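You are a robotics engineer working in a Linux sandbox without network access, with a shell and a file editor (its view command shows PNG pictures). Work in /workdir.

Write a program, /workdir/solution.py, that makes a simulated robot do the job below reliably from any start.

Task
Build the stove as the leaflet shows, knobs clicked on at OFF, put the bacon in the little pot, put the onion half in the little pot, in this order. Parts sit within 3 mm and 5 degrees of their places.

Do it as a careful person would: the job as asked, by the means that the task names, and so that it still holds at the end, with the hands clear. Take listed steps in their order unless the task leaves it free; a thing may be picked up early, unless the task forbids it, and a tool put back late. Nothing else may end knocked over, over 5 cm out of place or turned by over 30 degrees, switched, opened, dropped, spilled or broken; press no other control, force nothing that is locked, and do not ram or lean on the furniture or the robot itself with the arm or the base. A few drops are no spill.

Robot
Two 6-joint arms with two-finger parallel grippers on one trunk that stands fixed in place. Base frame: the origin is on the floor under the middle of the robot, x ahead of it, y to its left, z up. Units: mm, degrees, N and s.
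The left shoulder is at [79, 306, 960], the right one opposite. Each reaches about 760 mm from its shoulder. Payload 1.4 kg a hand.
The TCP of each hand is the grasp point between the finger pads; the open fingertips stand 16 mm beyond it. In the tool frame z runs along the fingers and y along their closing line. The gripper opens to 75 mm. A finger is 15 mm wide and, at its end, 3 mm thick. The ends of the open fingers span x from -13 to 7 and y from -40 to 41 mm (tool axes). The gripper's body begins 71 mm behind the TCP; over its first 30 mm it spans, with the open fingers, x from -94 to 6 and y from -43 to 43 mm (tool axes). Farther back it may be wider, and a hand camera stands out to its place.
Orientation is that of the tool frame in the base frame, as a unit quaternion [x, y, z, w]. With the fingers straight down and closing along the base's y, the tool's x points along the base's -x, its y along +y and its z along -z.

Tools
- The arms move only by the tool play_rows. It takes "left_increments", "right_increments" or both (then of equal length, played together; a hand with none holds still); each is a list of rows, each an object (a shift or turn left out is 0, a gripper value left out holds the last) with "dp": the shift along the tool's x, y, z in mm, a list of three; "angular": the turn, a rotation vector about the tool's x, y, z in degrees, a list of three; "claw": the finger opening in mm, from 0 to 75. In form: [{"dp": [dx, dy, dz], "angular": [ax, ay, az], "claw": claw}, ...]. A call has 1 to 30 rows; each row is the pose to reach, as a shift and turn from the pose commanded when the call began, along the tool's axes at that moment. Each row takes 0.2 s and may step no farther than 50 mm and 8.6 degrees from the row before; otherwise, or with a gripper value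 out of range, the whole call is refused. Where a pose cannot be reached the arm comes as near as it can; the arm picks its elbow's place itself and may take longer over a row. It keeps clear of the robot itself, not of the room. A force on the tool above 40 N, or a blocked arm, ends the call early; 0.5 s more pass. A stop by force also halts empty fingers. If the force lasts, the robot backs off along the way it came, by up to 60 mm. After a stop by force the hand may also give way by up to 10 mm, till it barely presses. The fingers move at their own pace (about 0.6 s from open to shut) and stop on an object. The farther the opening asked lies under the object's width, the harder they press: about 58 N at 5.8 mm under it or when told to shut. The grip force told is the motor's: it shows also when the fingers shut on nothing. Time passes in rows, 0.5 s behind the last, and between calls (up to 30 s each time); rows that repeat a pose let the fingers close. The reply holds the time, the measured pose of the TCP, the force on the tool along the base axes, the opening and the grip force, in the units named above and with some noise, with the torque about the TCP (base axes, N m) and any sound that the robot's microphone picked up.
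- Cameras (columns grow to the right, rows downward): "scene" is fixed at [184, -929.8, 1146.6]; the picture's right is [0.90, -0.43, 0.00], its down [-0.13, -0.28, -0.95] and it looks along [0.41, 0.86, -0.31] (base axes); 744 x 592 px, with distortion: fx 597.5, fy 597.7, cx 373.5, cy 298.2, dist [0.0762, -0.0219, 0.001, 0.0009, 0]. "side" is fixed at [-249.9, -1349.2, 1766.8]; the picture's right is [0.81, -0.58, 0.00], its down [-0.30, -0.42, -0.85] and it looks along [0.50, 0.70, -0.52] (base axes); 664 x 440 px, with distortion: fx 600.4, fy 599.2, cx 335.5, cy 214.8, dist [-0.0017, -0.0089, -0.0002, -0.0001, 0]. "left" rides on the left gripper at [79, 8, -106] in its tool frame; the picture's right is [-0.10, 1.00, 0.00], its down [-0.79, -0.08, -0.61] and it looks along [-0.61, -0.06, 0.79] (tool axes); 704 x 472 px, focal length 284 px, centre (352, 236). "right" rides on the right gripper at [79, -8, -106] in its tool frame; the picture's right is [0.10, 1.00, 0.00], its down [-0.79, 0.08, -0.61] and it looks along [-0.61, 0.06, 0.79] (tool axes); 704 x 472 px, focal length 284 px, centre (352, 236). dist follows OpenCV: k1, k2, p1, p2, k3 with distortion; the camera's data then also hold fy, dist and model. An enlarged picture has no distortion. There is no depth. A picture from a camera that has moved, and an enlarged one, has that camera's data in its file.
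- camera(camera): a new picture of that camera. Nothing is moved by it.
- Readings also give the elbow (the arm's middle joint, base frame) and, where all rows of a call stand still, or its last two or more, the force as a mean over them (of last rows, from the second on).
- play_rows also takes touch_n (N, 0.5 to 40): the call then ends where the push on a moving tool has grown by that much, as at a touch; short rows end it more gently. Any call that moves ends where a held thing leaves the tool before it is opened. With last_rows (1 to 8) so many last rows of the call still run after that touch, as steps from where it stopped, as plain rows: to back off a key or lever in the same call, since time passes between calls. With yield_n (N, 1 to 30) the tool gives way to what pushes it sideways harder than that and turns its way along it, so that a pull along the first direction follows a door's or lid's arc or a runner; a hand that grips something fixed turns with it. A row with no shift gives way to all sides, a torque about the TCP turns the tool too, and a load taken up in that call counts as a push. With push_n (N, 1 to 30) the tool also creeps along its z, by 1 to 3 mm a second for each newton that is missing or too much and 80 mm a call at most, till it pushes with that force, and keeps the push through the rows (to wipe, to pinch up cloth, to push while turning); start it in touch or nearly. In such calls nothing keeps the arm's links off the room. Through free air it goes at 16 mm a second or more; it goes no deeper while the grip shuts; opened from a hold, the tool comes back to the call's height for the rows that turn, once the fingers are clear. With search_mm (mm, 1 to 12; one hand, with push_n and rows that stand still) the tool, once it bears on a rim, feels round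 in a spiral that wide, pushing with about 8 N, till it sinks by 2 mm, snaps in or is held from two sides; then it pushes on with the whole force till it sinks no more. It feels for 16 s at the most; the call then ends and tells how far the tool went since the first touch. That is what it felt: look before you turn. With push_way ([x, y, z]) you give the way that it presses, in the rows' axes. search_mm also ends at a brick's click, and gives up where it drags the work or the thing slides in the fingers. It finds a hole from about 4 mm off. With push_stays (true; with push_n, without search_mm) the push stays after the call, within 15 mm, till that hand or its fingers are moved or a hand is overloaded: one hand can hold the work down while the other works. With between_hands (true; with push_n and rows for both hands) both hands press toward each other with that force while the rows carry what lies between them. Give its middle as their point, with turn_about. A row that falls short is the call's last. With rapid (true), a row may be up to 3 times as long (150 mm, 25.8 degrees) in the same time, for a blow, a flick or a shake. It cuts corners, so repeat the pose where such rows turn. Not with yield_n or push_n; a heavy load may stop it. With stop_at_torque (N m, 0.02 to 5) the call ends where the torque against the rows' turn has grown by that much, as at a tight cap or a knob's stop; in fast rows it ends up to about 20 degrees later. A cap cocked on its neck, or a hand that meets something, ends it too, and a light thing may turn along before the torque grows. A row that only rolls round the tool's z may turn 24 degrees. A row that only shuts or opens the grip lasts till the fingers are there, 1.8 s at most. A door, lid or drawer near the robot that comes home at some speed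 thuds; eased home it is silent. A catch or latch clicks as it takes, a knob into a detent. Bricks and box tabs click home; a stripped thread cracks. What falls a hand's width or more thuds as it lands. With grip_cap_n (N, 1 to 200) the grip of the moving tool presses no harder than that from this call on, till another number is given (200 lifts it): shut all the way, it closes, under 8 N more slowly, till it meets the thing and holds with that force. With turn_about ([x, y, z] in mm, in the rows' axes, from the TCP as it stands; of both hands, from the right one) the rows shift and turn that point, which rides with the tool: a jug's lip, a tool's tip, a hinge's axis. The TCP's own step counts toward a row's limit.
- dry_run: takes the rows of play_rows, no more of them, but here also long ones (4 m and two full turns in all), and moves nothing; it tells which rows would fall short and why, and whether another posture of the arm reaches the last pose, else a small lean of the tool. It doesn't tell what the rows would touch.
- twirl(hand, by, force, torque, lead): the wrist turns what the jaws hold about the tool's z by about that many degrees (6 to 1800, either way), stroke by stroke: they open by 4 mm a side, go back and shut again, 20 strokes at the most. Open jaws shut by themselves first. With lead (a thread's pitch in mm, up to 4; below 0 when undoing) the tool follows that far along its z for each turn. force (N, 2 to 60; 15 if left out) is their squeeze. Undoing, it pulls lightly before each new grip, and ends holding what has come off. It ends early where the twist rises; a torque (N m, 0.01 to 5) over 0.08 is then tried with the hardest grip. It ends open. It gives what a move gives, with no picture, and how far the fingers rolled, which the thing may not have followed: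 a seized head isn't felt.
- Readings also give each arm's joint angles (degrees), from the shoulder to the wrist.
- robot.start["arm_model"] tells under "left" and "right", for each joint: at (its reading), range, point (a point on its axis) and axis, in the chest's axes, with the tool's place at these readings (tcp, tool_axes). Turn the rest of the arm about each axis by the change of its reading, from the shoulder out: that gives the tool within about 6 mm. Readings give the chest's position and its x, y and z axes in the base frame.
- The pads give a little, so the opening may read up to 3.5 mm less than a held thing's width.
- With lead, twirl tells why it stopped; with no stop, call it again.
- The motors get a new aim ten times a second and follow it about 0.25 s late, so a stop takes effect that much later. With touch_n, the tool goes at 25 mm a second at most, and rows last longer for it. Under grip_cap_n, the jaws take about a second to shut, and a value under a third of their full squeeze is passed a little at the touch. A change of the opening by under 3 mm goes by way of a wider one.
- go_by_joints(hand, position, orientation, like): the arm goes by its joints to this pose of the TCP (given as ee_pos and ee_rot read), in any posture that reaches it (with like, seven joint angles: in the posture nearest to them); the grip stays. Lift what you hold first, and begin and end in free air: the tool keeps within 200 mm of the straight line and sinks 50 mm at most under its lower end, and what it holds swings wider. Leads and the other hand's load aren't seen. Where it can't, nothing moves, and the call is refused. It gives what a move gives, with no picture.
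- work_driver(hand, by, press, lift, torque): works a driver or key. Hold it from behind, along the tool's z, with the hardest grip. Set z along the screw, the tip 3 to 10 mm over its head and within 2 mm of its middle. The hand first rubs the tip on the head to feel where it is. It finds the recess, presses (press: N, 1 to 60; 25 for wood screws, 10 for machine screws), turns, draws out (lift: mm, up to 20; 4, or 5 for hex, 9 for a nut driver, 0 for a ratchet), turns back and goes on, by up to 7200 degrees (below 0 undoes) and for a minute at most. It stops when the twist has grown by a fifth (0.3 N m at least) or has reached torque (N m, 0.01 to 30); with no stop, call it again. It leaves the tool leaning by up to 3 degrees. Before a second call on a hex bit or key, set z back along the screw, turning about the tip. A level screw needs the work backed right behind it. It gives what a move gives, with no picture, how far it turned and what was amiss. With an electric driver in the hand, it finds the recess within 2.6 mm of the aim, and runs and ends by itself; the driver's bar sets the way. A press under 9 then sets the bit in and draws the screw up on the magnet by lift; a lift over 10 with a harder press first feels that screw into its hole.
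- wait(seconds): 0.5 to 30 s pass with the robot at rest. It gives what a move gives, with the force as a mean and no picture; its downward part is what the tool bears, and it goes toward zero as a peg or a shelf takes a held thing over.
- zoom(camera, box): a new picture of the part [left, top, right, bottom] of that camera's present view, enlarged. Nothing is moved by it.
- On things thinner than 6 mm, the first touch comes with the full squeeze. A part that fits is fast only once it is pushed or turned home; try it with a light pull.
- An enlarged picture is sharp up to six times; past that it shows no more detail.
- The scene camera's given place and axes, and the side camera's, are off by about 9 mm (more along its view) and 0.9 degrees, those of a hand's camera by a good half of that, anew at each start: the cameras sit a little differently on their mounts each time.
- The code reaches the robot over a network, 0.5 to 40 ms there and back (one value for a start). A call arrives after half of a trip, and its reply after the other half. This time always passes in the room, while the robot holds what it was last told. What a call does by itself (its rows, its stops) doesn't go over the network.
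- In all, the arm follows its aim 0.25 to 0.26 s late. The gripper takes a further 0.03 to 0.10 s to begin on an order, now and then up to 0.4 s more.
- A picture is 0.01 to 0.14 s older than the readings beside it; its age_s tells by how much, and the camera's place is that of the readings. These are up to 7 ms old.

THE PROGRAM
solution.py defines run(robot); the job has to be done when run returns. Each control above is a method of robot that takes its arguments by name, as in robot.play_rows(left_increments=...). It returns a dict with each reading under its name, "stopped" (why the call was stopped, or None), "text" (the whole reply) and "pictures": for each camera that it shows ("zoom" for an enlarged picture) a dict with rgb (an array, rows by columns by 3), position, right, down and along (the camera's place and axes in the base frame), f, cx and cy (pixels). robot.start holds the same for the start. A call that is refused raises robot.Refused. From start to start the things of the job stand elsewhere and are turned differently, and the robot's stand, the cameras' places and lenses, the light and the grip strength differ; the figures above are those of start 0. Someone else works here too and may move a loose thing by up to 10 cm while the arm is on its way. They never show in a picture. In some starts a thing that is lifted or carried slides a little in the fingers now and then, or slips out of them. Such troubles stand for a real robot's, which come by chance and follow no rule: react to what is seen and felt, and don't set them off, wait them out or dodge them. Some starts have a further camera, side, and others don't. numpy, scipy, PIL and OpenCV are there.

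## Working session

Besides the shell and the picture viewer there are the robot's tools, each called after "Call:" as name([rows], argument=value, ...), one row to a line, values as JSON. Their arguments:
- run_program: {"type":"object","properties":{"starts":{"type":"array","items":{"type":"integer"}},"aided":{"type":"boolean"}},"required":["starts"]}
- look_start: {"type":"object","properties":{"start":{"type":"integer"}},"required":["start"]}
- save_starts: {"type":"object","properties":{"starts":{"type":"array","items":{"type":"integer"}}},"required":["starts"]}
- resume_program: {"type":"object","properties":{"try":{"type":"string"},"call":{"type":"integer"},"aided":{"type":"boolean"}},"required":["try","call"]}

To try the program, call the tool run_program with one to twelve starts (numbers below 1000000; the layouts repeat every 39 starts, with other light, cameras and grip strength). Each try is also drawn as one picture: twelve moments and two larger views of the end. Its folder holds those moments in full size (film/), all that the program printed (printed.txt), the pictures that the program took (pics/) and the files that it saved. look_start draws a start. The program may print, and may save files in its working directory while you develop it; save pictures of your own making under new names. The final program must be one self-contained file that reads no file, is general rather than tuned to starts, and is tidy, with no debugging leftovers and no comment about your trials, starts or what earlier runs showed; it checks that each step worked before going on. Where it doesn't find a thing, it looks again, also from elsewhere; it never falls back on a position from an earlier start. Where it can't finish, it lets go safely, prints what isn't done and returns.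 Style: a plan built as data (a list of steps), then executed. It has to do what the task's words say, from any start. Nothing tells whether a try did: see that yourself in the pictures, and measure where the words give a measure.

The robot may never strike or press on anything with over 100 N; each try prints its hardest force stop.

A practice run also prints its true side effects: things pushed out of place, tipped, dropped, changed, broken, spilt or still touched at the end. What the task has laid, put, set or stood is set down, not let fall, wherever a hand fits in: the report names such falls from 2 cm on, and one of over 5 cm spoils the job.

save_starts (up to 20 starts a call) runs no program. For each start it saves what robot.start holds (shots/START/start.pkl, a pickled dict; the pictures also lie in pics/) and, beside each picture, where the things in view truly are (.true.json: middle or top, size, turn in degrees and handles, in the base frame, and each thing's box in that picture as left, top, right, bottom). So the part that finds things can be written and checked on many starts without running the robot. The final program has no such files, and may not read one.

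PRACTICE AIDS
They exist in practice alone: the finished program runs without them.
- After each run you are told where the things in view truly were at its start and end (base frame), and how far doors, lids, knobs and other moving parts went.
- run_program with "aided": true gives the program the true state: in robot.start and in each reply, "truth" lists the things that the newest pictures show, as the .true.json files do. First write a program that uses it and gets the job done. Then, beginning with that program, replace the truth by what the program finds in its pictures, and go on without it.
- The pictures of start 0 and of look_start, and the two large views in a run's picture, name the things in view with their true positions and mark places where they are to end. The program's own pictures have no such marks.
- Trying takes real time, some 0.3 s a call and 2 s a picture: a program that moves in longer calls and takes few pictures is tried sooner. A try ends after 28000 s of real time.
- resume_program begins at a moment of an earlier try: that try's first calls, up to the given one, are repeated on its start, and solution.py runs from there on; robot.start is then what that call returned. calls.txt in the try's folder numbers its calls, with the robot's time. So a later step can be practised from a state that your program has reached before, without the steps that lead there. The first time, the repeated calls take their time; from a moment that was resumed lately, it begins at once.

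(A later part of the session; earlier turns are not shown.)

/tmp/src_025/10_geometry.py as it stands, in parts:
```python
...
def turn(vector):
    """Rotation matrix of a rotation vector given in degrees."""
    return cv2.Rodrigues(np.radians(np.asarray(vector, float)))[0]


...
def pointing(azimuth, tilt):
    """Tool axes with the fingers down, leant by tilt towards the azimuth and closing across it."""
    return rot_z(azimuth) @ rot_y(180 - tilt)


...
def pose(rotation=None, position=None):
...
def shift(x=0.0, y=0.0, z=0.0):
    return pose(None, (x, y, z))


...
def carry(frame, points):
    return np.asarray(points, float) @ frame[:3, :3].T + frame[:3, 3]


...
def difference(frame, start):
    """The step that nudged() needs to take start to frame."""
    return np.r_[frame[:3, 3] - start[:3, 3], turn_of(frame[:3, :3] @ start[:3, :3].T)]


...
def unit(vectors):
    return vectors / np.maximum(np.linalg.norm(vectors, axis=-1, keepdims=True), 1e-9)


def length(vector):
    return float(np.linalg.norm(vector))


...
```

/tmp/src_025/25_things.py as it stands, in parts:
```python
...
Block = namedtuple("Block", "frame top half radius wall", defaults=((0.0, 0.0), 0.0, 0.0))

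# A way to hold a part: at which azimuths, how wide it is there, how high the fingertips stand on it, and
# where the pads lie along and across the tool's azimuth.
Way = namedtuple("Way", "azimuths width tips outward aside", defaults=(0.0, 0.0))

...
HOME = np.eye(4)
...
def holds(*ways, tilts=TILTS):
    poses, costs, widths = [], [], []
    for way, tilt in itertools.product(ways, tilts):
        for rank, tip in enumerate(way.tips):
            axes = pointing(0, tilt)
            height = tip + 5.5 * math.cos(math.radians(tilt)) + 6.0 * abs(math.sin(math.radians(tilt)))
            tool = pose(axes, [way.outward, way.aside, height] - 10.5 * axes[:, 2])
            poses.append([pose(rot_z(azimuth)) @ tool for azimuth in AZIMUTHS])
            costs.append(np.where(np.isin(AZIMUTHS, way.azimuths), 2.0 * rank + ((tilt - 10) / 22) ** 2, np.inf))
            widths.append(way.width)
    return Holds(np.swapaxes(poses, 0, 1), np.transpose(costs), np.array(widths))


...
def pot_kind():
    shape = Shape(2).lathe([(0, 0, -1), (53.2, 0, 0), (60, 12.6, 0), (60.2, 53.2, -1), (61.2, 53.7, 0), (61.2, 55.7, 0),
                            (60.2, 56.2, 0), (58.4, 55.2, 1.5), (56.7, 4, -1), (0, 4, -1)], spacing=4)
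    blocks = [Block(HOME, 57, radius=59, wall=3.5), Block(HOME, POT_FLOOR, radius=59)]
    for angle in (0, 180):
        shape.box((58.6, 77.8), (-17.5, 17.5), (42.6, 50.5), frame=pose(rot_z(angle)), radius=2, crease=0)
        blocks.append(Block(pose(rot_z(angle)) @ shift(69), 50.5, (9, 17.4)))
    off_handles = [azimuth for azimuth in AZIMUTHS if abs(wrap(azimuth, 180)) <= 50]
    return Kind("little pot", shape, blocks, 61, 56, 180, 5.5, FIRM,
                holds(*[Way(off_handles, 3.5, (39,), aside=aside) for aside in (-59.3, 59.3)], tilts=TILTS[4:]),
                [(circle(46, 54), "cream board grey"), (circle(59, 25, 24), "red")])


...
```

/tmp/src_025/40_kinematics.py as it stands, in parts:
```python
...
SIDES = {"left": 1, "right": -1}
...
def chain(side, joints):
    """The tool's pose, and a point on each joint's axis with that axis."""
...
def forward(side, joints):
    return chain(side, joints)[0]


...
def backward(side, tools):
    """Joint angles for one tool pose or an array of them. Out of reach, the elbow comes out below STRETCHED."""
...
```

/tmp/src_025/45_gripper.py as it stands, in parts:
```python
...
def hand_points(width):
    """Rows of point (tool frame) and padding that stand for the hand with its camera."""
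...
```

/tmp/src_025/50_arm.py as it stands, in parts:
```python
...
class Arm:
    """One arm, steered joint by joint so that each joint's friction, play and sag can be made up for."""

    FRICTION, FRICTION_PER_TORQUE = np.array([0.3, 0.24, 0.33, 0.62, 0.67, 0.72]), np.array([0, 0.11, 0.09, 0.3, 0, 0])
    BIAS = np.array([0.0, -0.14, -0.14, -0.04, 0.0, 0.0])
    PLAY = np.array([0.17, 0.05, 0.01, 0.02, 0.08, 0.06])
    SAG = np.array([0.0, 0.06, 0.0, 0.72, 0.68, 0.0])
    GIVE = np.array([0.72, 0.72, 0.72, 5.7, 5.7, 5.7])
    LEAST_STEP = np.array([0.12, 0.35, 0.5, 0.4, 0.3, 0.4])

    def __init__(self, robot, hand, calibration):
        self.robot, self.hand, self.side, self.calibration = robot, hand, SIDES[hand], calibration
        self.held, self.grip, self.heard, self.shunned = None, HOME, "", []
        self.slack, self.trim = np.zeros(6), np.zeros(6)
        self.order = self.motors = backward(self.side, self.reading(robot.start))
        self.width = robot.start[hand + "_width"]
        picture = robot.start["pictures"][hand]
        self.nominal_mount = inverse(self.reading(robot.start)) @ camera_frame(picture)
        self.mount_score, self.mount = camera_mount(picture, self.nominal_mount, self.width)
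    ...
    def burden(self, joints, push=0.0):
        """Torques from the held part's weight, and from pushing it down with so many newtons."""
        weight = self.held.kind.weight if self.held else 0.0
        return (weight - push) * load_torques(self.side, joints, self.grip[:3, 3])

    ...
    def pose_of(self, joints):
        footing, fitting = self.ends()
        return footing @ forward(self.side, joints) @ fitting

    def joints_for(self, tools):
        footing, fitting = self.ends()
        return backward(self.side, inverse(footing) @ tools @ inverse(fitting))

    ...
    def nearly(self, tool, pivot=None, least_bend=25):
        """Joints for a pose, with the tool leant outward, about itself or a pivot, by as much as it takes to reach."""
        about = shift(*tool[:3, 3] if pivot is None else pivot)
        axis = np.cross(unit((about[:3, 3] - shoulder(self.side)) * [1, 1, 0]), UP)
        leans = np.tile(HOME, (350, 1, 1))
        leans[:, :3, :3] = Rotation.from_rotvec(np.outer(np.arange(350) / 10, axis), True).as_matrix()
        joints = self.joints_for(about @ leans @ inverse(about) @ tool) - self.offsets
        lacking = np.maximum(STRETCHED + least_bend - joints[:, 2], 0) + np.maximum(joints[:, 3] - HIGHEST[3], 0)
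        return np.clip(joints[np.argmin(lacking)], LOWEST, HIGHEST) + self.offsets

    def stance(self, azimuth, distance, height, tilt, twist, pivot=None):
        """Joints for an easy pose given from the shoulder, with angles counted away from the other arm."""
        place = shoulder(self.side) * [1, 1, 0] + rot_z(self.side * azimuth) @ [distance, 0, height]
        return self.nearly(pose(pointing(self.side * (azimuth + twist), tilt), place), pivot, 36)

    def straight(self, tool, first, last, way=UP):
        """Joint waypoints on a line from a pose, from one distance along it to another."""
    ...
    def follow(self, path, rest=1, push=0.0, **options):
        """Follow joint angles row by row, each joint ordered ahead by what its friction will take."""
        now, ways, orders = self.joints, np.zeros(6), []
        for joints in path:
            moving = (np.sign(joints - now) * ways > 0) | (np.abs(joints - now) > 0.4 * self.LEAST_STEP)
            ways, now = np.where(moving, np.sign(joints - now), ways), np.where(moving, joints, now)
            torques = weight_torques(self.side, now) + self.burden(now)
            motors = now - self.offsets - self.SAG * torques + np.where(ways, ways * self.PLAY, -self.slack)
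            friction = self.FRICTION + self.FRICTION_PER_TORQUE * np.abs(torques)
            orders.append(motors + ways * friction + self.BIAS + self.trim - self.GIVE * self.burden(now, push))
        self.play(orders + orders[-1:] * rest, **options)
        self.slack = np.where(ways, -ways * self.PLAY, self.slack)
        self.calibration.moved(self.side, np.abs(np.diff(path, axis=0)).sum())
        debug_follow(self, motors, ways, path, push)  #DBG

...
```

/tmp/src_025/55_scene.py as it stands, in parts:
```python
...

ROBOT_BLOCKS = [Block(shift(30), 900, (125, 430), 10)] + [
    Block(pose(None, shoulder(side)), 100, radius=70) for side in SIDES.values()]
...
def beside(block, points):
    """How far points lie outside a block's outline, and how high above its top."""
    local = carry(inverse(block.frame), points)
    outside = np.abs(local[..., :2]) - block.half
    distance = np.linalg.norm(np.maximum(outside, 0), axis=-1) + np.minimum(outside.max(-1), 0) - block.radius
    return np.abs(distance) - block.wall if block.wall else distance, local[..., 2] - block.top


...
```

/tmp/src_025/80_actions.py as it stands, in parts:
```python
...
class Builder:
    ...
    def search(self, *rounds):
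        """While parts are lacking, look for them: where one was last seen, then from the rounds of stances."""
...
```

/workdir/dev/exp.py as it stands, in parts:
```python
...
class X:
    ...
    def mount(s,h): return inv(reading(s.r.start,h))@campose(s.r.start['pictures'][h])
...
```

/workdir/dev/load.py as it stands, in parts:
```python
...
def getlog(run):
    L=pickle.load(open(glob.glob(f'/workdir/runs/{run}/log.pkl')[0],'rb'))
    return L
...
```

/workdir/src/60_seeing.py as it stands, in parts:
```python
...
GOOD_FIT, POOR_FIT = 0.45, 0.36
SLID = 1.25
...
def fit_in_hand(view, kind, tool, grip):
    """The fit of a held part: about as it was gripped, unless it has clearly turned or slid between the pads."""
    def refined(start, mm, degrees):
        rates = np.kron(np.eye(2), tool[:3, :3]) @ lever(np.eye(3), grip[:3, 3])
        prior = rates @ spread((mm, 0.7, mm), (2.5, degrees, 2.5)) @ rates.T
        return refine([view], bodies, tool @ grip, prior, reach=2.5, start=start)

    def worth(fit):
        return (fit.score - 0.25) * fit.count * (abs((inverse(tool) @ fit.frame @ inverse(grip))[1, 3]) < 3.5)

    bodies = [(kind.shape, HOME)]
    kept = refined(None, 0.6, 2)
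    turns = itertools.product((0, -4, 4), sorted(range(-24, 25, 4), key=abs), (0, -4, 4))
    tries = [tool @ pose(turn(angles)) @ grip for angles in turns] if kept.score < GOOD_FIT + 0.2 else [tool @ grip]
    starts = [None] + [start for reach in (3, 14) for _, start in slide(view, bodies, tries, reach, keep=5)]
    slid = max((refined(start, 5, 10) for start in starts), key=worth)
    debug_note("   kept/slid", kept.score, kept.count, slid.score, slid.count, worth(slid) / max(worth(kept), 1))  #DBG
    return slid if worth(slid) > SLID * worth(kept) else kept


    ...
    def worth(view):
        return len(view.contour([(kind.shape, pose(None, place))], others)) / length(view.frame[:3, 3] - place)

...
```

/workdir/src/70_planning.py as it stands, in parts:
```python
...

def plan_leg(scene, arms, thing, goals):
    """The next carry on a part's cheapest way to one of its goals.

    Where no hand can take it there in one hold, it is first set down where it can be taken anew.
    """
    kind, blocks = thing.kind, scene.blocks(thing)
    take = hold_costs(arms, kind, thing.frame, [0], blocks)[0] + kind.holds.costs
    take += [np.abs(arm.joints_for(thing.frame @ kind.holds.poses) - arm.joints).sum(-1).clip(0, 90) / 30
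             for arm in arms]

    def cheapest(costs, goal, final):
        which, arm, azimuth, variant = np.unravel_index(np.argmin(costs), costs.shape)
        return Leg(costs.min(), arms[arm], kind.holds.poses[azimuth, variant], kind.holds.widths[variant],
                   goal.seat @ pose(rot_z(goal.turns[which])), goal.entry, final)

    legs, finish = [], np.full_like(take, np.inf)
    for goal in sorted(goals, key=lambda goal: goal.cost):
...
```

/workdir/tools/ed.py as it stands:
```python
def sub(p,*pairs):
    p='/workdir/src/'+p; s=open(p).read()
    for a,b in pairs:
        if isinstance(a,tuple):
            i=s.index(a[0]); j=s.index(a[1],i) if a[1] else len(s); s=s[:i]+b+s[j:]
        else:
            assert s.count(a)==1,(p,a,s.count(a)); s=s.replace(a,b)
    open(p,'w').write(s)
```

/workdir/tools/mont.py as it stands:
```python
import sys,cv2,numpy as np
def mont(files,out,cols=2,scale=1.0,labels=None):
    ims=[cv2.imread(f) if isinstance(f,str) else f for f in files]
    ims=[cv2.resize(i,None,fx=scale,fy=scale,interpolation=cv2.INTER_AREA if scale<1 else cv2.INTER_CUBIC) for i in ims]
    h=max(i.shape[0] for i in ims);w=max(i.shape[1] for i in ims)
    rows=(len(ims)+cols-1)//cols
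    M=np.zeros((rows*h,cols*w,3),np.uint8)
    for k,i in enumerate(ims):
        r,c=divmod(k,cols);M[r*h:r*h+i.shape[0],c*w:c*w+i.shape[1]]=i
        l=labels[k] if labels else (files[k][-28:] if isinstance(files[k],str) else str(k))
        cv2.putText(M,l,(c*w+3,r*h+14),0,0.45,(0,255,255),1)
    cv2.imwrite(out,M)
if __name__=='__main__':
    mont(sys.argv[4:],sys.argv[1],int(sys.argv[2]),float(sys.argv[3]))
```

```bash
cd /workdir && export OMP_NUM_THREADS=1 OPENBLAS_NUM_THREADS=1; sed 's/  */ /g; s/\[ /[/g' runs/025_start5/dbg.txt | sed -n 205,228p | cut -c1-190; echo; sed 's/  */ /g; s/\[ /[/g' runs/025_start16/dbg.txt | sed -n 66,97p | cut -c1-190;  python dev/t_check.py 025_start0 025_start1 025_start5 025_start6 025_start16 2>&1 | head -14
```

```text
 stove 0.60 830.10 [0.04 -0.88 0.65 0.02 -0.3 0.02]
 check #47 pan support 0.68 411 [-0.92 -0.36 0.53 -0.09 0.08 0.02] lean 0.12 z 795.64
 TRUE pan support [-1. -1.] z 817.00 yaw 0.00 tilt 0
STEP put the little pot on the right support 482.74
 leg little pot left 12.01 tilt 47.00 final True [39.13 69. 46.94 20.88 107.53 18.03] [17.89 25.76 99.57 26.45 128.2 48.1 ]
 inspect #48 little pot 0.58 321 [-0.89 1.48 -1.53 0.22 0.46 0. ] lean 0.67 z 751.06
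 leg little pot left 9.59 tilt 47.00 final True [39.02 69.23 46.5 21.57 107.37 18.03] [17.89 25.76 99.57 26.45 128.2 48.1 ]
 take miss [0.88 1.69 -3.5 0.04 0.24 0.17]
 take miss [-1.08 1.85 -3.6 0.12 0.81 -0.08]
 take miss [-1.79 0.94 -3.69 -0.07 1.03 -0.36]
TROUBLE the fingers did not get round the little pot
STEP put the little pot on the right support 497.49
 leg little pot right 12.75 tilt 22.00 final False [11.6 58.53 58.83 43.02 95.3 15.11] [31.12 43.04 87.01 29.01 86.11 -7.93]
 inspect #49 little pot 0.64 309 [0.08 -2.9 1.28 -0.35 -0.43 -0.27] lean 0.24 z 752.34
 leg little pot right 10.43 tilt 22.00 final False [11.49 57.68 60.14 42.2 95.76 15.11] [31.12 43.04 87.01 29.01 86.11 -7.93]
 take miss [-0.54 -0.87 -1.57 0.03 -0.1 0.05]
 take miss [0.08 -0.4 0.07 0.18 -0.28 0.09]
 gripped 3.20 3.50 54.00 [-0.43 1.89 1.96 0.91 -0.07 0.3 ]
 in hand #50 little pot 0.60 267 [1.17 -2.45 -0.23 1.85 -0.04 -1.74] lean 2.61 z 770.56
 stove 0.54 440.70 [2.5 -0.13 -0.97 0.07 -0.25 -0.27]
 line up [0. 1.28 0. -0.32 -0.48 0. ]
 line up [0. 1.29 0. 0.21 -0.31 0. ]
 line up [0. 1.31 0. -0.25 -0.32 0. ]
 line up [0. 1.31 0. -0.2 -0.24 0. ]

 stove 0.76 198.10 [0.16 -0.41 0.37 0.09 0.27 0.14]
 check #18 knob 0.61 223 [0.41 -0.02 0.26 1.31 0.45 1.81] lean 1.38 z 796.96
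 TRUE knob [0. 0.] z 809.00 yaw 0.00 tilt 0
STEP click the right knob on at OFF 187.97
 leg knob left 17.82 tilt 41.00 final True [64.15 68.64 50.14 52.34 48.79 -76.47] [48.74 21.52 122.26 19.26 127.18 63.37]
 inspect #19 knob 0.69 213 [-4.19 -2.24 1.75 0.38 0.31 -0.55] lean 0.53 z 742.28
 leg knob left 14.47 tilt 41.00 final True [64.62 69.88 47.9 53.87 48.66 -76.57] [48.75 21.97 122.48 18.6 127.18 63.38]
 REPLY None (left hand out of reach, approached as far as the arm can: row 5 (row 5: the arm would meet the robot's body; short by 10.0 mm and 1.0 degrees)) ()
 take miss [1.81 -3.27 27.84 -0.75 -0.48 -0.03]
TROUBLE the fingers did not get round the knob
STEP click the right knob on at OFF 203.58
 leg knob right 21.92 tilt 27.00 final False [30.2 39.8 118.3 49.3 91.64 -5.12] [65.33 57.7 79.76 65.24 104.39 -31.91]
 inspect #20 knob 0.76 220 [3.84 2.27 -0.85 -0.11 0.06 0.42] lean 0.51 z 741.43
 leg knob left 25.80 tilt 41.00 final True [64.1 69.27 48.68 53.7 48.55 -76.68] [48.74 21.52 122.26 19.26 127.18 63.37]
 inspect #21 knob 0.71 213 [-3.6 -2.15 0.71 0.12 -0.24 -0.2 ] lean 0.44 z 742.15
 leg knob left 22.60 tilt 41.00 final True [64.65 69.56 48.54 53.29 48.86 -76.27] [48.75 21.97 122.48 18.6 127.18 63.38]
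 REPLY None (left hand out of reach, approached as far as the arm can: row 3 (row 3: the arm would meet the robot's body; short by 4.0 mm and 0.0 degrees)) ()
 take miss [-0.32 -0.86 29.26 0.24 0.28 -0.06]
TROUBLE the fingers did not get round the knob
STEP click the right knob on at OFF 257.39
 leg knob right 22.02 tilt 27.00 final False [30.32 39.71 118.4 49.14 91.75 -5.16] [65.33 57.7 79.76 65.24 104.39 -31.91]
 inspect #22 knob 0.77 220 [3.52 1.83 -0.92 -0.27 0.28 0.28] lean 0.49 z 741.23
 leg knob left 33.84 tilt 41.00 final True [64.09 69.15 49.03 53.29 48.45 -76.56] [48.74 21.52 122.26 19.26 127.18 63.37]
 inspect #23 knob 0.69 213 [-3.82 -1.88 0.86 0.34 -0.36 -0.23] lean 0.47 z 742.08
 leg knob right 22.15 tilt 27.00 final False [30.35 39.58 118.59 48.97 91.74 -5.19] [65.33 57.7 79.76 65.24 104.39 -31.91]
 inspect #24 knob 0.79 220 [4.08 1.68 -0.84 -0.32 0.42 0.18] lean 0.55 z 741.25
 leg knob left 33.91 tilt 41.00 final True [64.06 69.37 48.58 53.62 48.4 -76.66] [48.74 21.52 122.26 19.26 127.18 63.37]
 inspect #25 knob 0.67 214 [-3.95 -2.03 0.91 0.18 -0.39 -0.37] lean 0.36 z 742.16
 leg knob right 22.01 tilt 27.00 final False [30.26 39.65 118.51 49.08 91.79 -5.05] [65.33 57.7 79.76 65.24 104.39 -31.91]
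 inspect #26 knob 0.73 220 [3.95 2.29 -1.08 -0.26 0.34 0.71] lean 0.49 z 741.08
TROUBLE no hold on the knob was found
STEP click the right knob on at OFF 367.56
alloy base   0 10 mean [ 47.1 183.    0.2  -0.3   0.4   0.6  -0.3   0.7] sd [0.4 0.4 0.5 0.6 0.4]
black cover  0 11 mean [ 38.6 172.3   0.3  -0.2  -0.1   0.1  -0.2   0.8] sd [0.8 0.4 0.5 0.8 0.4]
black cover  1 5 mean [ 40.1 288.3   1.5  -0.4  -0.6   0.8  -0.4   0.9] sd [0.7 0.3 0.4 0.2 0.3]
brass ring   0 10 mean [ 46.  182.5   1.3  -0.2  -0.1   1.3  -0.2   0.7] sd [0.5 0.3 0.4 0.6 0.3]
knob         0 10 mean [ 53.6 186.4   0.9  -0.2  -0.5   0.5  -0.2   0.7] sd [0.6 0.4 0.6 0.3 0.4]
little pot   0 11 mean [ 36.7 257.8   0.8  -0.3   0.3   1.2  -0.3   0.6] sd [0.7 0.5 0.4 0.6 0.5]
little pot   1 6 mean [ 25.5 284.    1.9  -0.8   0.4   2.8  -0.8   0.6] sd [1.2 0.4 0.5 1.5 0.4]
pan support  0 10 mean [ 43.2 220.5   0.6   0.3   0.1   0.7   0.3   0.7] sd [0.9 0.5 0.6 0.7 0.5]
pan support  1 1 mean [ 41.5 277.9   2.3  -0.3  -0.5   1.7  -0.3   0.6] sd [0. 0. 0. 0. 0.]
black cover  1 [ 34.4 288.2   1.8  -0.7  -0.6   0.9  -0.7   0.9]
little pot   1 [ 23.2 288.1   1.9  -1.1   0.8   3.8  -1.1   0.6]
little pot   1 [ 22.8 287.9   2.3  -1.3   0.8   4.2  -1.3   0.6]
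little pot   2 [ 23.9 289.8   0.   -0.5   0.2   0.4  -0.5   0.5]
little pot   1 [ 23.3 287.6   2.8  -0.9   0.7   4.4  -0.9   0.6]
```

```bash
cd /workdir && export OMP_NUM_THREADS=1 OPENBLAS_NUM_THREADS=1; cat dev/t_dry.py; cat dev/x_dry.py; cat > /tmp/a.py <<'E'
exec(open('/workdir/dev/load.py').read())
for run in sorted(glob.glob('/workdir/runs/02[2345]_*')):
    run=run.split('/')[-1]
    try: L=getlog(run)
    except Exception: continue
    cmd={}
    for n,(name,kw,rep) in enumerate(L['calls']):
        if name=='go_by_joints': h=kw['hand']; cmd[h]=pose(Rotation.from_quat(kw['orientation']).as_matrix(),kw['position']); continue
        if name!='play_rows': continue
        h='left' if 'left_increments' in kw else 'right'; rows=kw[h+'_increments']
        got=pose(Rotation.from_quat(rep[h+'_ee_rot']).as_matrix(),rep[h+'_ee_pos'])
        m=re.search(r"row (\d+): the arm would meet([^)]*)",rep['text'])
        P=hand_points(rep[h+'_width'])
        def near(c):
            W=carry(c,P[:,:3]); g=np.maximum(*beside(Block(shift(30),857,(125,425),10),W))-P[:,3]; i=g.argmin(); return g[i].round(1),P[i],W[i].round(0)
        if m:
            k=int(m.group(1))-1; c=cmd[h]@pose(turn(rows[k]['angular']),rows[k]['dp'])
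            j=backward(SIDES[h],c); print(run,n,m.group(0)); print('   cmd',c[:3,3],j,near(c)); print('   got',got[:3,3],near(got)); print('   pts',chain(SIDES[h],j)[1].round(0).tolist())
            o='right' if h=='left' else 'left'; print('   other',rep[o+'_ee_pos'],rep[o+'_elbow'])
        c=cmd[h]@pose(turn(rows[-1]['angular']),rows[-1]['dp'])
        short=re.search(rf"as far as the arm can: row [\d, ]*\b{len(rows)} \(", rep["text"])
        cmd[h]=got if rep['stopped'] or short else c
E
python /tmp/a.py
```

```text
exec(open('/workdir/dev/load.py').read())
D=pickle.load(open('/workdir/runs/026_start2/dry.pkl','rb'))
D=[d for d in D if d[3]['text']=='every row is in reach' or ('body' in d[3]['text'] and 'another posture' not in d[3]['text'])]
bad=np.array(["body" in r['text'] for *_,r in D]); T=np.array([d[1] for d in D]); P=hand_points(40)
cam=P[:,0]>15; arm=(P[:,3]>=40); fing=(P[:,3]==0); body=~cam&~arm&~fing
from scipy.optimize import minimize
def parts(x,top,hy,rnd=True):
    W=P[:,:3]@T[:,:3,:3].transpose(0,2,1)+T[:,None,:3,3]
    o=np.stack([W[...,0]-x,np.abs(W[...,1])-hy,W[...,2]-top],-1)
    d=(np.linalg.norm(np.maximum(o,0),axis=-1)+np.minimum(o.max(-1),0) if rnd else o.max(-1))-P[:,3]
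    return np.stack([d[:,m].min(1) for m in (cam,arm,fing,body)],1)
for rnd in (True,False):
  def loss(v):
    g=(parts(*v[:3],rnd)-np.r_[v[3:6],0]).min(1); return np.mean(np.logaddexp(0,np.where(bad,g,-g)/2))
  r=minimize(loss,[165,865,415,0,0,0],method='Powell'); v=r.x; G=parts(*v[:3],rnd)-np.r_[v[3:6],0]; g=G.min(1)
  print(rnd,v,r.fun,(bad!=(g<0)).mean(),np.bincount(G.argmin(1)))
  print(' bad with g>3',np.sort(g[bad&(g>3)]).round(),' ok with g<-5',np.sort(g[~bad&(g<-5)]).round()[:40])
def run(robot):
    cal=Calibration(); arms=[Arm(robot,h,cal) for h in SIDES]; out=[]
    for a in arms: a.anchor(a.stance(*PARKED))
    rng=np.random.default_rng(0); t0=time.time()
    while time.time()-t0<420 and len(out)<2500:
        a=arms[rng.integers(2)]
        p=np.array([rng.uniform(195,290),rng.uniform(-450,550),rng.uniform(745,800)])
        R=rot_y(-rng.uniform(0,1)**3*30)@pointing(rng.uniform(-130,130),rng.uniform(-30,53))
        T=pose(R,p); q=backward(a.side,T)
        if spare_travel(q)<4: continue
        deck=[Block(shift(30),850,(120,400),0)]
        g=gaps(deck,T[None],hand_points(40),enough=100.)[0,0]
        if not -15<g<70: continue
        o=inverse(forward(a.side,a.order)); rows=[]
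        for M in (shift(z=120)@T,T):
            m=o@M; rows.append({'dp':m[:3,3].tolist(),'angular':turn_of(m[:3,:3]).tolist(),'claw':40.0})
        try: r=robot.dry_run(**{a.hand+'_increments':rows}); r={k:v for k,v in r.items() if k!='pictures'}
        except robot.Refused as e: r={'text':'REFUSED '+str(e)}
        out.append((a.side,T,g,r))
        if len(out)<4: print(g,r)
    pickle.dump(out,open('dry.pkl','wb')); print(len(out))
025_start16 56 row 5: the arm would meet the robot's body; short by 10.0 mm and 1.0 degrees
   cmd [ 212.12 -220.46  773.84] [ 65.72  69.23  46.53  55.98  49.48 -77.51] (np.float64(1.7), array([-75.75, -41.72, -46.  ,   0.  ]), array([ 167., -201.,  858.]))
   got [ 220.2 -226.6  796.1] (np.float64(15.8), array([-59.15, -39.01, -39.  ,   0.  ]), array([ 181., -203.,  863.]))
   pts [[60.0, 300.0, 960.0], [68.0, 282.0, 960.0], [170.0, 57.0, 1054.0], [271.0, -168.0, 1001.0], [276.0, -178.0, 928.0], [276.0, -178.0, 928.0]]
   other [260.0, -444.7, 1000.5] [101.9, -330.7, 1223.1]
025_start16 70 row 3: the arm would meet the robot's body; short by 4.0 mm and 0.0 degrees
   cmd [ 213.19 -218.95  780.92] [ 65.74  68.33  46.48  56.67  50.25 -75.64] (np.float64(8.6), array([-75.75, -41.77, -46.  ,   0.  ]), array([ 167., -202.,  866.]))
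   got [ 218.6 -223.7  797.1] (np.float64(14.7), array([-59.15, -39.06, -39.  ,   0.  ]), array([ 180., -202.,  865.]))
   pts [[60.0, 300.0, 960.0], [68.0, 282.0, 960.0], [169.0, 58.0, 1057.0], [271.0, -168.0, 1009.0], [275.0, -178.0, 936.0], [275.0, -178.0, 936.0]]
   other [261.8, -441.4, 998.6] [98.7, -326.4, 1221.6]
```

```bash
cd /workdir/tools && export OMP_NUM_THREADS=1 OPENBLAS_NUM_THREADS=1; python - <<'E'
from ed import sub
sub('55_scene.py',("ROBOT_BLOCKS = [Block(shift(30), 900, (125, 430), 10)]","ROBOT_BLOCKS = [Block(shift(39), 866, (125, 434), 10)]"))
sub('60_seeing.py',("    return slid if worth(slid) > SLID * worth(kept) else kept","    return slid if worth(slid) > SLID * worth(kept) and slid.score > GOOD_FIT + 0.05 else kept"))
sub('25_things.py',
("""# A way to hold a part: at which azimuths, how wide it is there, how high the fingertips stand on it, and
# where the pads lie along and across the tool's azimuth.
Way = namedtuple("Way", "azimuths width tips outward aside", defaults=(0.0, 0.0))""",
"""# A way to hold a part: at which azimuths, how wide it is there, how high the fingertips stand on it, where the
# pads lie along and across the tool's azimuth, and how much farther along it for each degree of tilt.
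Way = namedtuple("Way", "azimuths width tips outward aside per_tilt", defaults=(0.0, 0.0, 0.0))"""),
("[way.outward, way.aside, height]","[way.outward + way.per_tilt * tilt, way.aside, height]"),
("Way(off_handles, 3.5, (39,), aside=aside)","Way(off_handles, 3.5, (39,), -3.6, aside, 0.17)"))
sub('50_arm.py',
("""        return self.nearly(pose(pointing(self.side * (azimuth + twist), tilt), place), pivot, 36)
""","""        tool = pose(pointing(self.side * (azimuth + twist), tilt), place)
        if pivot is None:
            return self.nearly(tool, None, 36)

        def sight(joints):
            return carry(self.pose_of(joints), self.mount[:3, 3]) - pivot

        away = unit(carry(tool, self.mount[:3, 3]) - pivot)
        return min((self.nearly(shift(*away * back) @ tool, pivot, 36) for back in range(0, 201, 25)),
                   key=lambda joints: length(sight(joints)) / 600 - unit(sight(joints))[2])
"""),
('''        """Joints for an easy pose given from the shoulder, with angles counted away from the other arm."""
''','''        """Joints for an easy pose given from the shoulder, with angles counted away from the other arm.

        To see a pivot that lies far away, the hand leans about it and backs off till the view is steep enough.
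        """
'''),
("""            orders.append(motors + ways * friction + self.BIAS + self.trim - self.GIVE * self.burden(now, push))
""","""            lead = ways * friction + self.BIAS + self.trim - self.GIVE * self.burden(now, push)
            ahead = difference(forward(self.side, motors + lead), forward(self.side, motors)) / self.LONGEST_LEAD
            orders.append(motors + lead / max(1.0, length(ahead[:3]), length(ahead[3:])))
"""),
("""    LEAST_STEP = np.array([0.12, 0.35, 0.5, 0.4, 0.3, 0.4])
""","""    LEAST_STEP = np.array([0.12, 0.35, 0.5, 0.4, 0.3, 0.4])
    LONGEST_LEAD = np.repeat([92.0, 13.8], 3)
"""))
sub('70_planning.py',
("def plan_leg(scene, arms, thing, goals):","def plan_leg(scene, arms, thing, goals, inertia):"),
("""    Where no hand can take it there in one hold, it is first set down where it can be taken anew.
""","""    Where no hand can take it there in one hold, it is first set down where it can be taken anew.
    inertia is the cost of a hold that lies far from where its arm is now.
"""),
("""    take += [np.abs(arm.joints_for(thing.frame @ kind.holds.poses) - arm.joints).sum(-1).clip(0, 90) / 30
             for arm in arms]""","""    take += [inertia * np.minimum(np.abs(arm.joints_for(thing.frame @ kind.holds.poses) - arm.joints).sum(-1) / 90, 1)
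             for arm in arms]"""))
E
cd ..; cat dev/t_plan.py; python dev/t_view.py | grep -v best
```

```text
exec(open('/workdir/dev/load.py').read())
def truth_scene(s,off=(0,0,0)):
    S=pickle.load(open(f'/workdir/shots/{s}/start.pkl','rb')); cal=Calibration(); arms=[Arm(FakeRobot(S),h,cal) for h in SIDES]
    T=truth(s); st=[t for t in T if t['name']=='table stove'][0]; cal.put_stove(pose(rot_z(st['yaw']),(*st['centre'][:2],792))); scene=Scene(cal)
    B={t['name']:t for t in T if 'board' in t['name']}
    l,r=B.get('stove grate board'),B.get('little pot board')
    c=st['centre']
    lp=l['centre'][:2] if l else ([r['centre'][0],r['centre'][1]+630] if r else [c[0]-35,c[1]+315]); rp=r['centre'][:2] if r else [lp[0],lp[1]-630]
    scene.boards=[shift(*lp,740),shift(*rp,740)]
    for t in T:
        if t['name'] in NAMES:
            k=NAMES[t['name']]
            if t['tilt']==90: k=BACON_ON_SIDE; t=dict(t,tilt=0,centre=t['centre'])
            R=scene.rests(k,np.array(t['centre']),t['yaw']); f=min(R,key=lambda f:abs(lean_of(f)-t['tilt'])+abs(carry(f,[0,0,k.height/2])[2]-t['centre'][2]))
            f[:3,3]+=t['centre']-carry(f,[0,0,k.height/2]); scene.loose.append(Thing(k,shift(*off)@f))
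    scene.boards=[shift(*off)@b for b in scene.boards]; cal.state[:3]+=off
    return scene,arms
if __name__=='__main__':
  dx=float(([a[1:] for a in sys.argv[1:] if a[0]=='x']+[0])[0]); lim=float(([a[1:] for a in sys.argv[1:] if a[0]=='c']+[0])[0])
  for s in [int(a) for a in sys.argv[1:] if a.isdigit()]:
    scene,arms=truth_scene(s,(dx,0,0)); out=[]; t0=time.time()
    for step in PLAN[:-1]:
        cands=[t for t in scene.loose if t.kind.name==step.name]
        txt=''; worst=0
        for n in range(3):
            def goals(k): return goals_of(scene,step,k)
            leg,thing=min(((plan_leg(scene,arms,t,goals(t.kind)),t) for t in cands),key=lambda p:p[0].cost); cands=[thing]; worst=max(worst,leg.cost)
            bl=scene.blocks(thing); a=thing.frame@leg.hold; b=scene.stove@leg.landing@leg.hold
            g=[gaps(bl,x[None],hand_points(leg.width+8)).min() for x in (a,b)]; q=[leg.arm.joints_for(x) for x in (a,b)]
            tilt=np.degrees(np.arctan2(leg.hold[2,0],-leg.hold[2,2]))
            txt+='%s%.0f t%.0f e%.0f/%.0f g%.0f/%.0f'%(leg.arm.hand[0].upper(),leg.cost,tilt,q[0][2],q[1][2],*g)+(' l%.0f'%lean_of(leg.landing) if lean_of(leg.landing)>1 else '')+('' if leg.final else '>')
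            if step.seat is None and leg.final: txt+=' d%.0f'%(leg.landing[2,3]-53.9)+' @%.0f,%.0f'%tuple((scene.stove[:3,:3]@(leg.landing-scene.pot.frame)[:3,3])[:2])
            if leg.final:
                scene.loose.remove(thing); thing.frame=leg.landing; scene.built.append(thing)
                if step.seat is None: thing.frame=pose(rot_z(yaw_of(leg.landing)),(*carry(leg.landing,UP*14)[:2],53.9))
                break
            f=scene.stove@leg.landing; thing.frame=pose(rot_z(yaw_of(f)),scene.grounded(f[None,:2,3])[0])
        if worst>lim or step.seat is None: out.append(step.name.split()[-1][:3]+':'+txt)
    print(s,'%.0fs'%(time.time()-t0),' | '.join(out),flush=True)
P [660.  -7. 870.] 667.7192523808191
 now 0 [  1.    60.51 247.38] 7.9
 now 35 [  0.92  63.19 273.27] 10.1
 now -35 [  0.92  62.65 276.47] 10.1
P [660. 100. 870.] 721.1102550927978
 now 0 [  1.    62.09 321.15] 0.0
 now 35 [  0.83  64.55 373.53] 0.0
 now -35 [  0.92  62.75 402.5 ] 0.0
P [600.   0. 870.] 617.73780845922
 now 0 [  1.    54.18 245.18] 11.2
 now 35 [  0.92  56.89 268.4 ] 11.2
 now -35 [  0.92  56.52 271.44] 11.2
P [520.   0. 870.] 549.1812087098392
 now 0 [  1.    44.59 242.2 ] 11.3
 now 35 [  0.92  47.99 262.1 ] 11.0
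 now -35 [  0.92  47.91 264.93] 11.0
```

```bash
cd /workdir/tools && export OMP_NUM_THREADS=1 OPENBLAS_NUM_THREADS=1; python - <<'E'
from ed import sub
sub('50_arm.py',
("""        away = unit(carry(tool, self.mount[:3, 3]) - pivot)
        return min((self.nearly(shift(*away * back) @ tool, pivot, 36) for back in range(0, 201, 25)),""",
"""        return min((self.nearly(shift(z=back) @ tool, pivot, 36) for back in range(0, 201, 25)),"""))
E
cd ..; python dev/t_view.py | grep -v best; sed -i 's/range(350) \/ 10/range(350) \/ 10/' src/50_arm.py; sed -i 's/goals(t.kind)),t)/goals(t.kind),3),t)/' dev/t_plan.py
```

```text
P [660.  -7. 870.] 667.7192523808191
 now 0 [  1.    60.51 247.38] 7.9
 now 35 [  0.92  63.19 273.27] 10.1
 now -35 [  0.92  62.65 276.47] 10.1
P [660. 100. 870.] 721.1102550927978
 now 0 [  1.    64.93 376.21] 0.0
 now 35 [  1.    66.55 388.91] 0.0
 now -35 [  1.    66.42 387.7 ] 0.0
P [600.   0. 870.] 617.73780845922
 now 0 [  1.    54.18 245.18] 11.2
 now 35 [  0.92  56.89 268.4 ] 11.2
 now -35 [  0.92  56.52 271.44] 11.2
P [520.   0. 870.] 549.1812087098392
 now 0 [  1.    44.59 242.2 ] 11.3
 now 35 [  0.92  47.99 262.1 ] 11.0
 now -35 [  0.92  47.91 264.93] 11.0
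```

```bash
cd /workdir/tools && export OMP_NUM_THREADS=1 OPENBLAS_NUM_THREADS=1; python - <<'E'
from ed import sub
sub('50_arm.py',
("""        leans = np.tile(HOME, (350, 1, 1))
        leans[:, :3, :3] = Rotation.from_rotvec(np.outer(np.arange(350) / 10, axis), True).as_matrix()
""","""        angles = np.linspace(0, 35 if pivot is None else 50, 350)
        leans = np.tile(HOME, (len(angles), 1, 1))
        leans[:, :3, :3] = Rotation.from_rotvec(np.outer(angles, axis), True).as_matrix()
"""))
E
cd ..; python dev/t_view.py | grep -v best; (python dev/t_plan.py c22 2 11 12 > /tmp/p1.txt & python dev/t_plan.py c22 16 17 0 > /tmp/p2.txt; wait; cat /tmp/p1.txt /tmp/p2.txt)
```

```text
P [660.  -7. 870.] 667.7192523808191
 now 0 [  1.    61.17 247.62] 11.1
 now 35 [  0.92  63.37 273.34] 11.1
 now -35 [  0.92  62.83 276.54] 11.1
P [660. 100. 870.] 721.1102550927978
 now 0 [  1.    65.45 272.8 ] 11.3
 now 35 [  1.    64.19 319.98] 11.0
 now -35 [  1.    63.6  322.91] 11.0
P [600.   0. 870.] 617.73780845922
 now 0 [  1.    54.22 245.19] 11.4
 now 35 [  0.92  56.86 268.39] 11.1
 now -35 [  0.92  56.49 271.43] 11.1
P [520.   0. 870.] 549.1812087098392
 now 0 [  1.    44.6  242.21] 11.3
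 now 35 [  0.92  48.03 262.11] 11.2
 now -35 [  0.92  47.95 264.94] 11.2
2 10s bac:L13 t-47 e43/145 g7/5 d-0 @27,-7 | hal:R19 t-8 e127/105 g2/2>L8 t-8 e69/112 g2/4 d7 @-18,5
11 5s bac:L6 t-37 e57/113 g10/5 d-0 @27,-7 | hal:L9 t-16 e67/98 g2/2 d7 @-18,5
12 8s bac:R18 t19 e128/91 g4/8>L6 t-33 e92/88 g8/6 d-0 @27,-7 | hal:R14 t-16 e135/49 g2/2 d7 @-18,-5
16 10s bac:R16 t-0 e136/66 g8/8>R6 t-33 e117/69 g8/6 d-0 @20,20 | hal:R11 t-16 e136/51 g2/2 d7 @-13,-13
17 9s bac:L6 t-33 e93/101 g8/6 d-0 @27,-7 | hal:R19 t-8 e124/101 g2/2>L8 t-8 e76/77 g2/4 d7 @-18,5
0 7s pot:R22 t-41 e54/60 g30/22>R8 t-53 e120/54 g30/30 | bac:R23 t-44 e132/57 g14/4 l18 d14 @31,-7 | hal:R42 t-50 e122/54 g2/3 d32 @-18,-5
```

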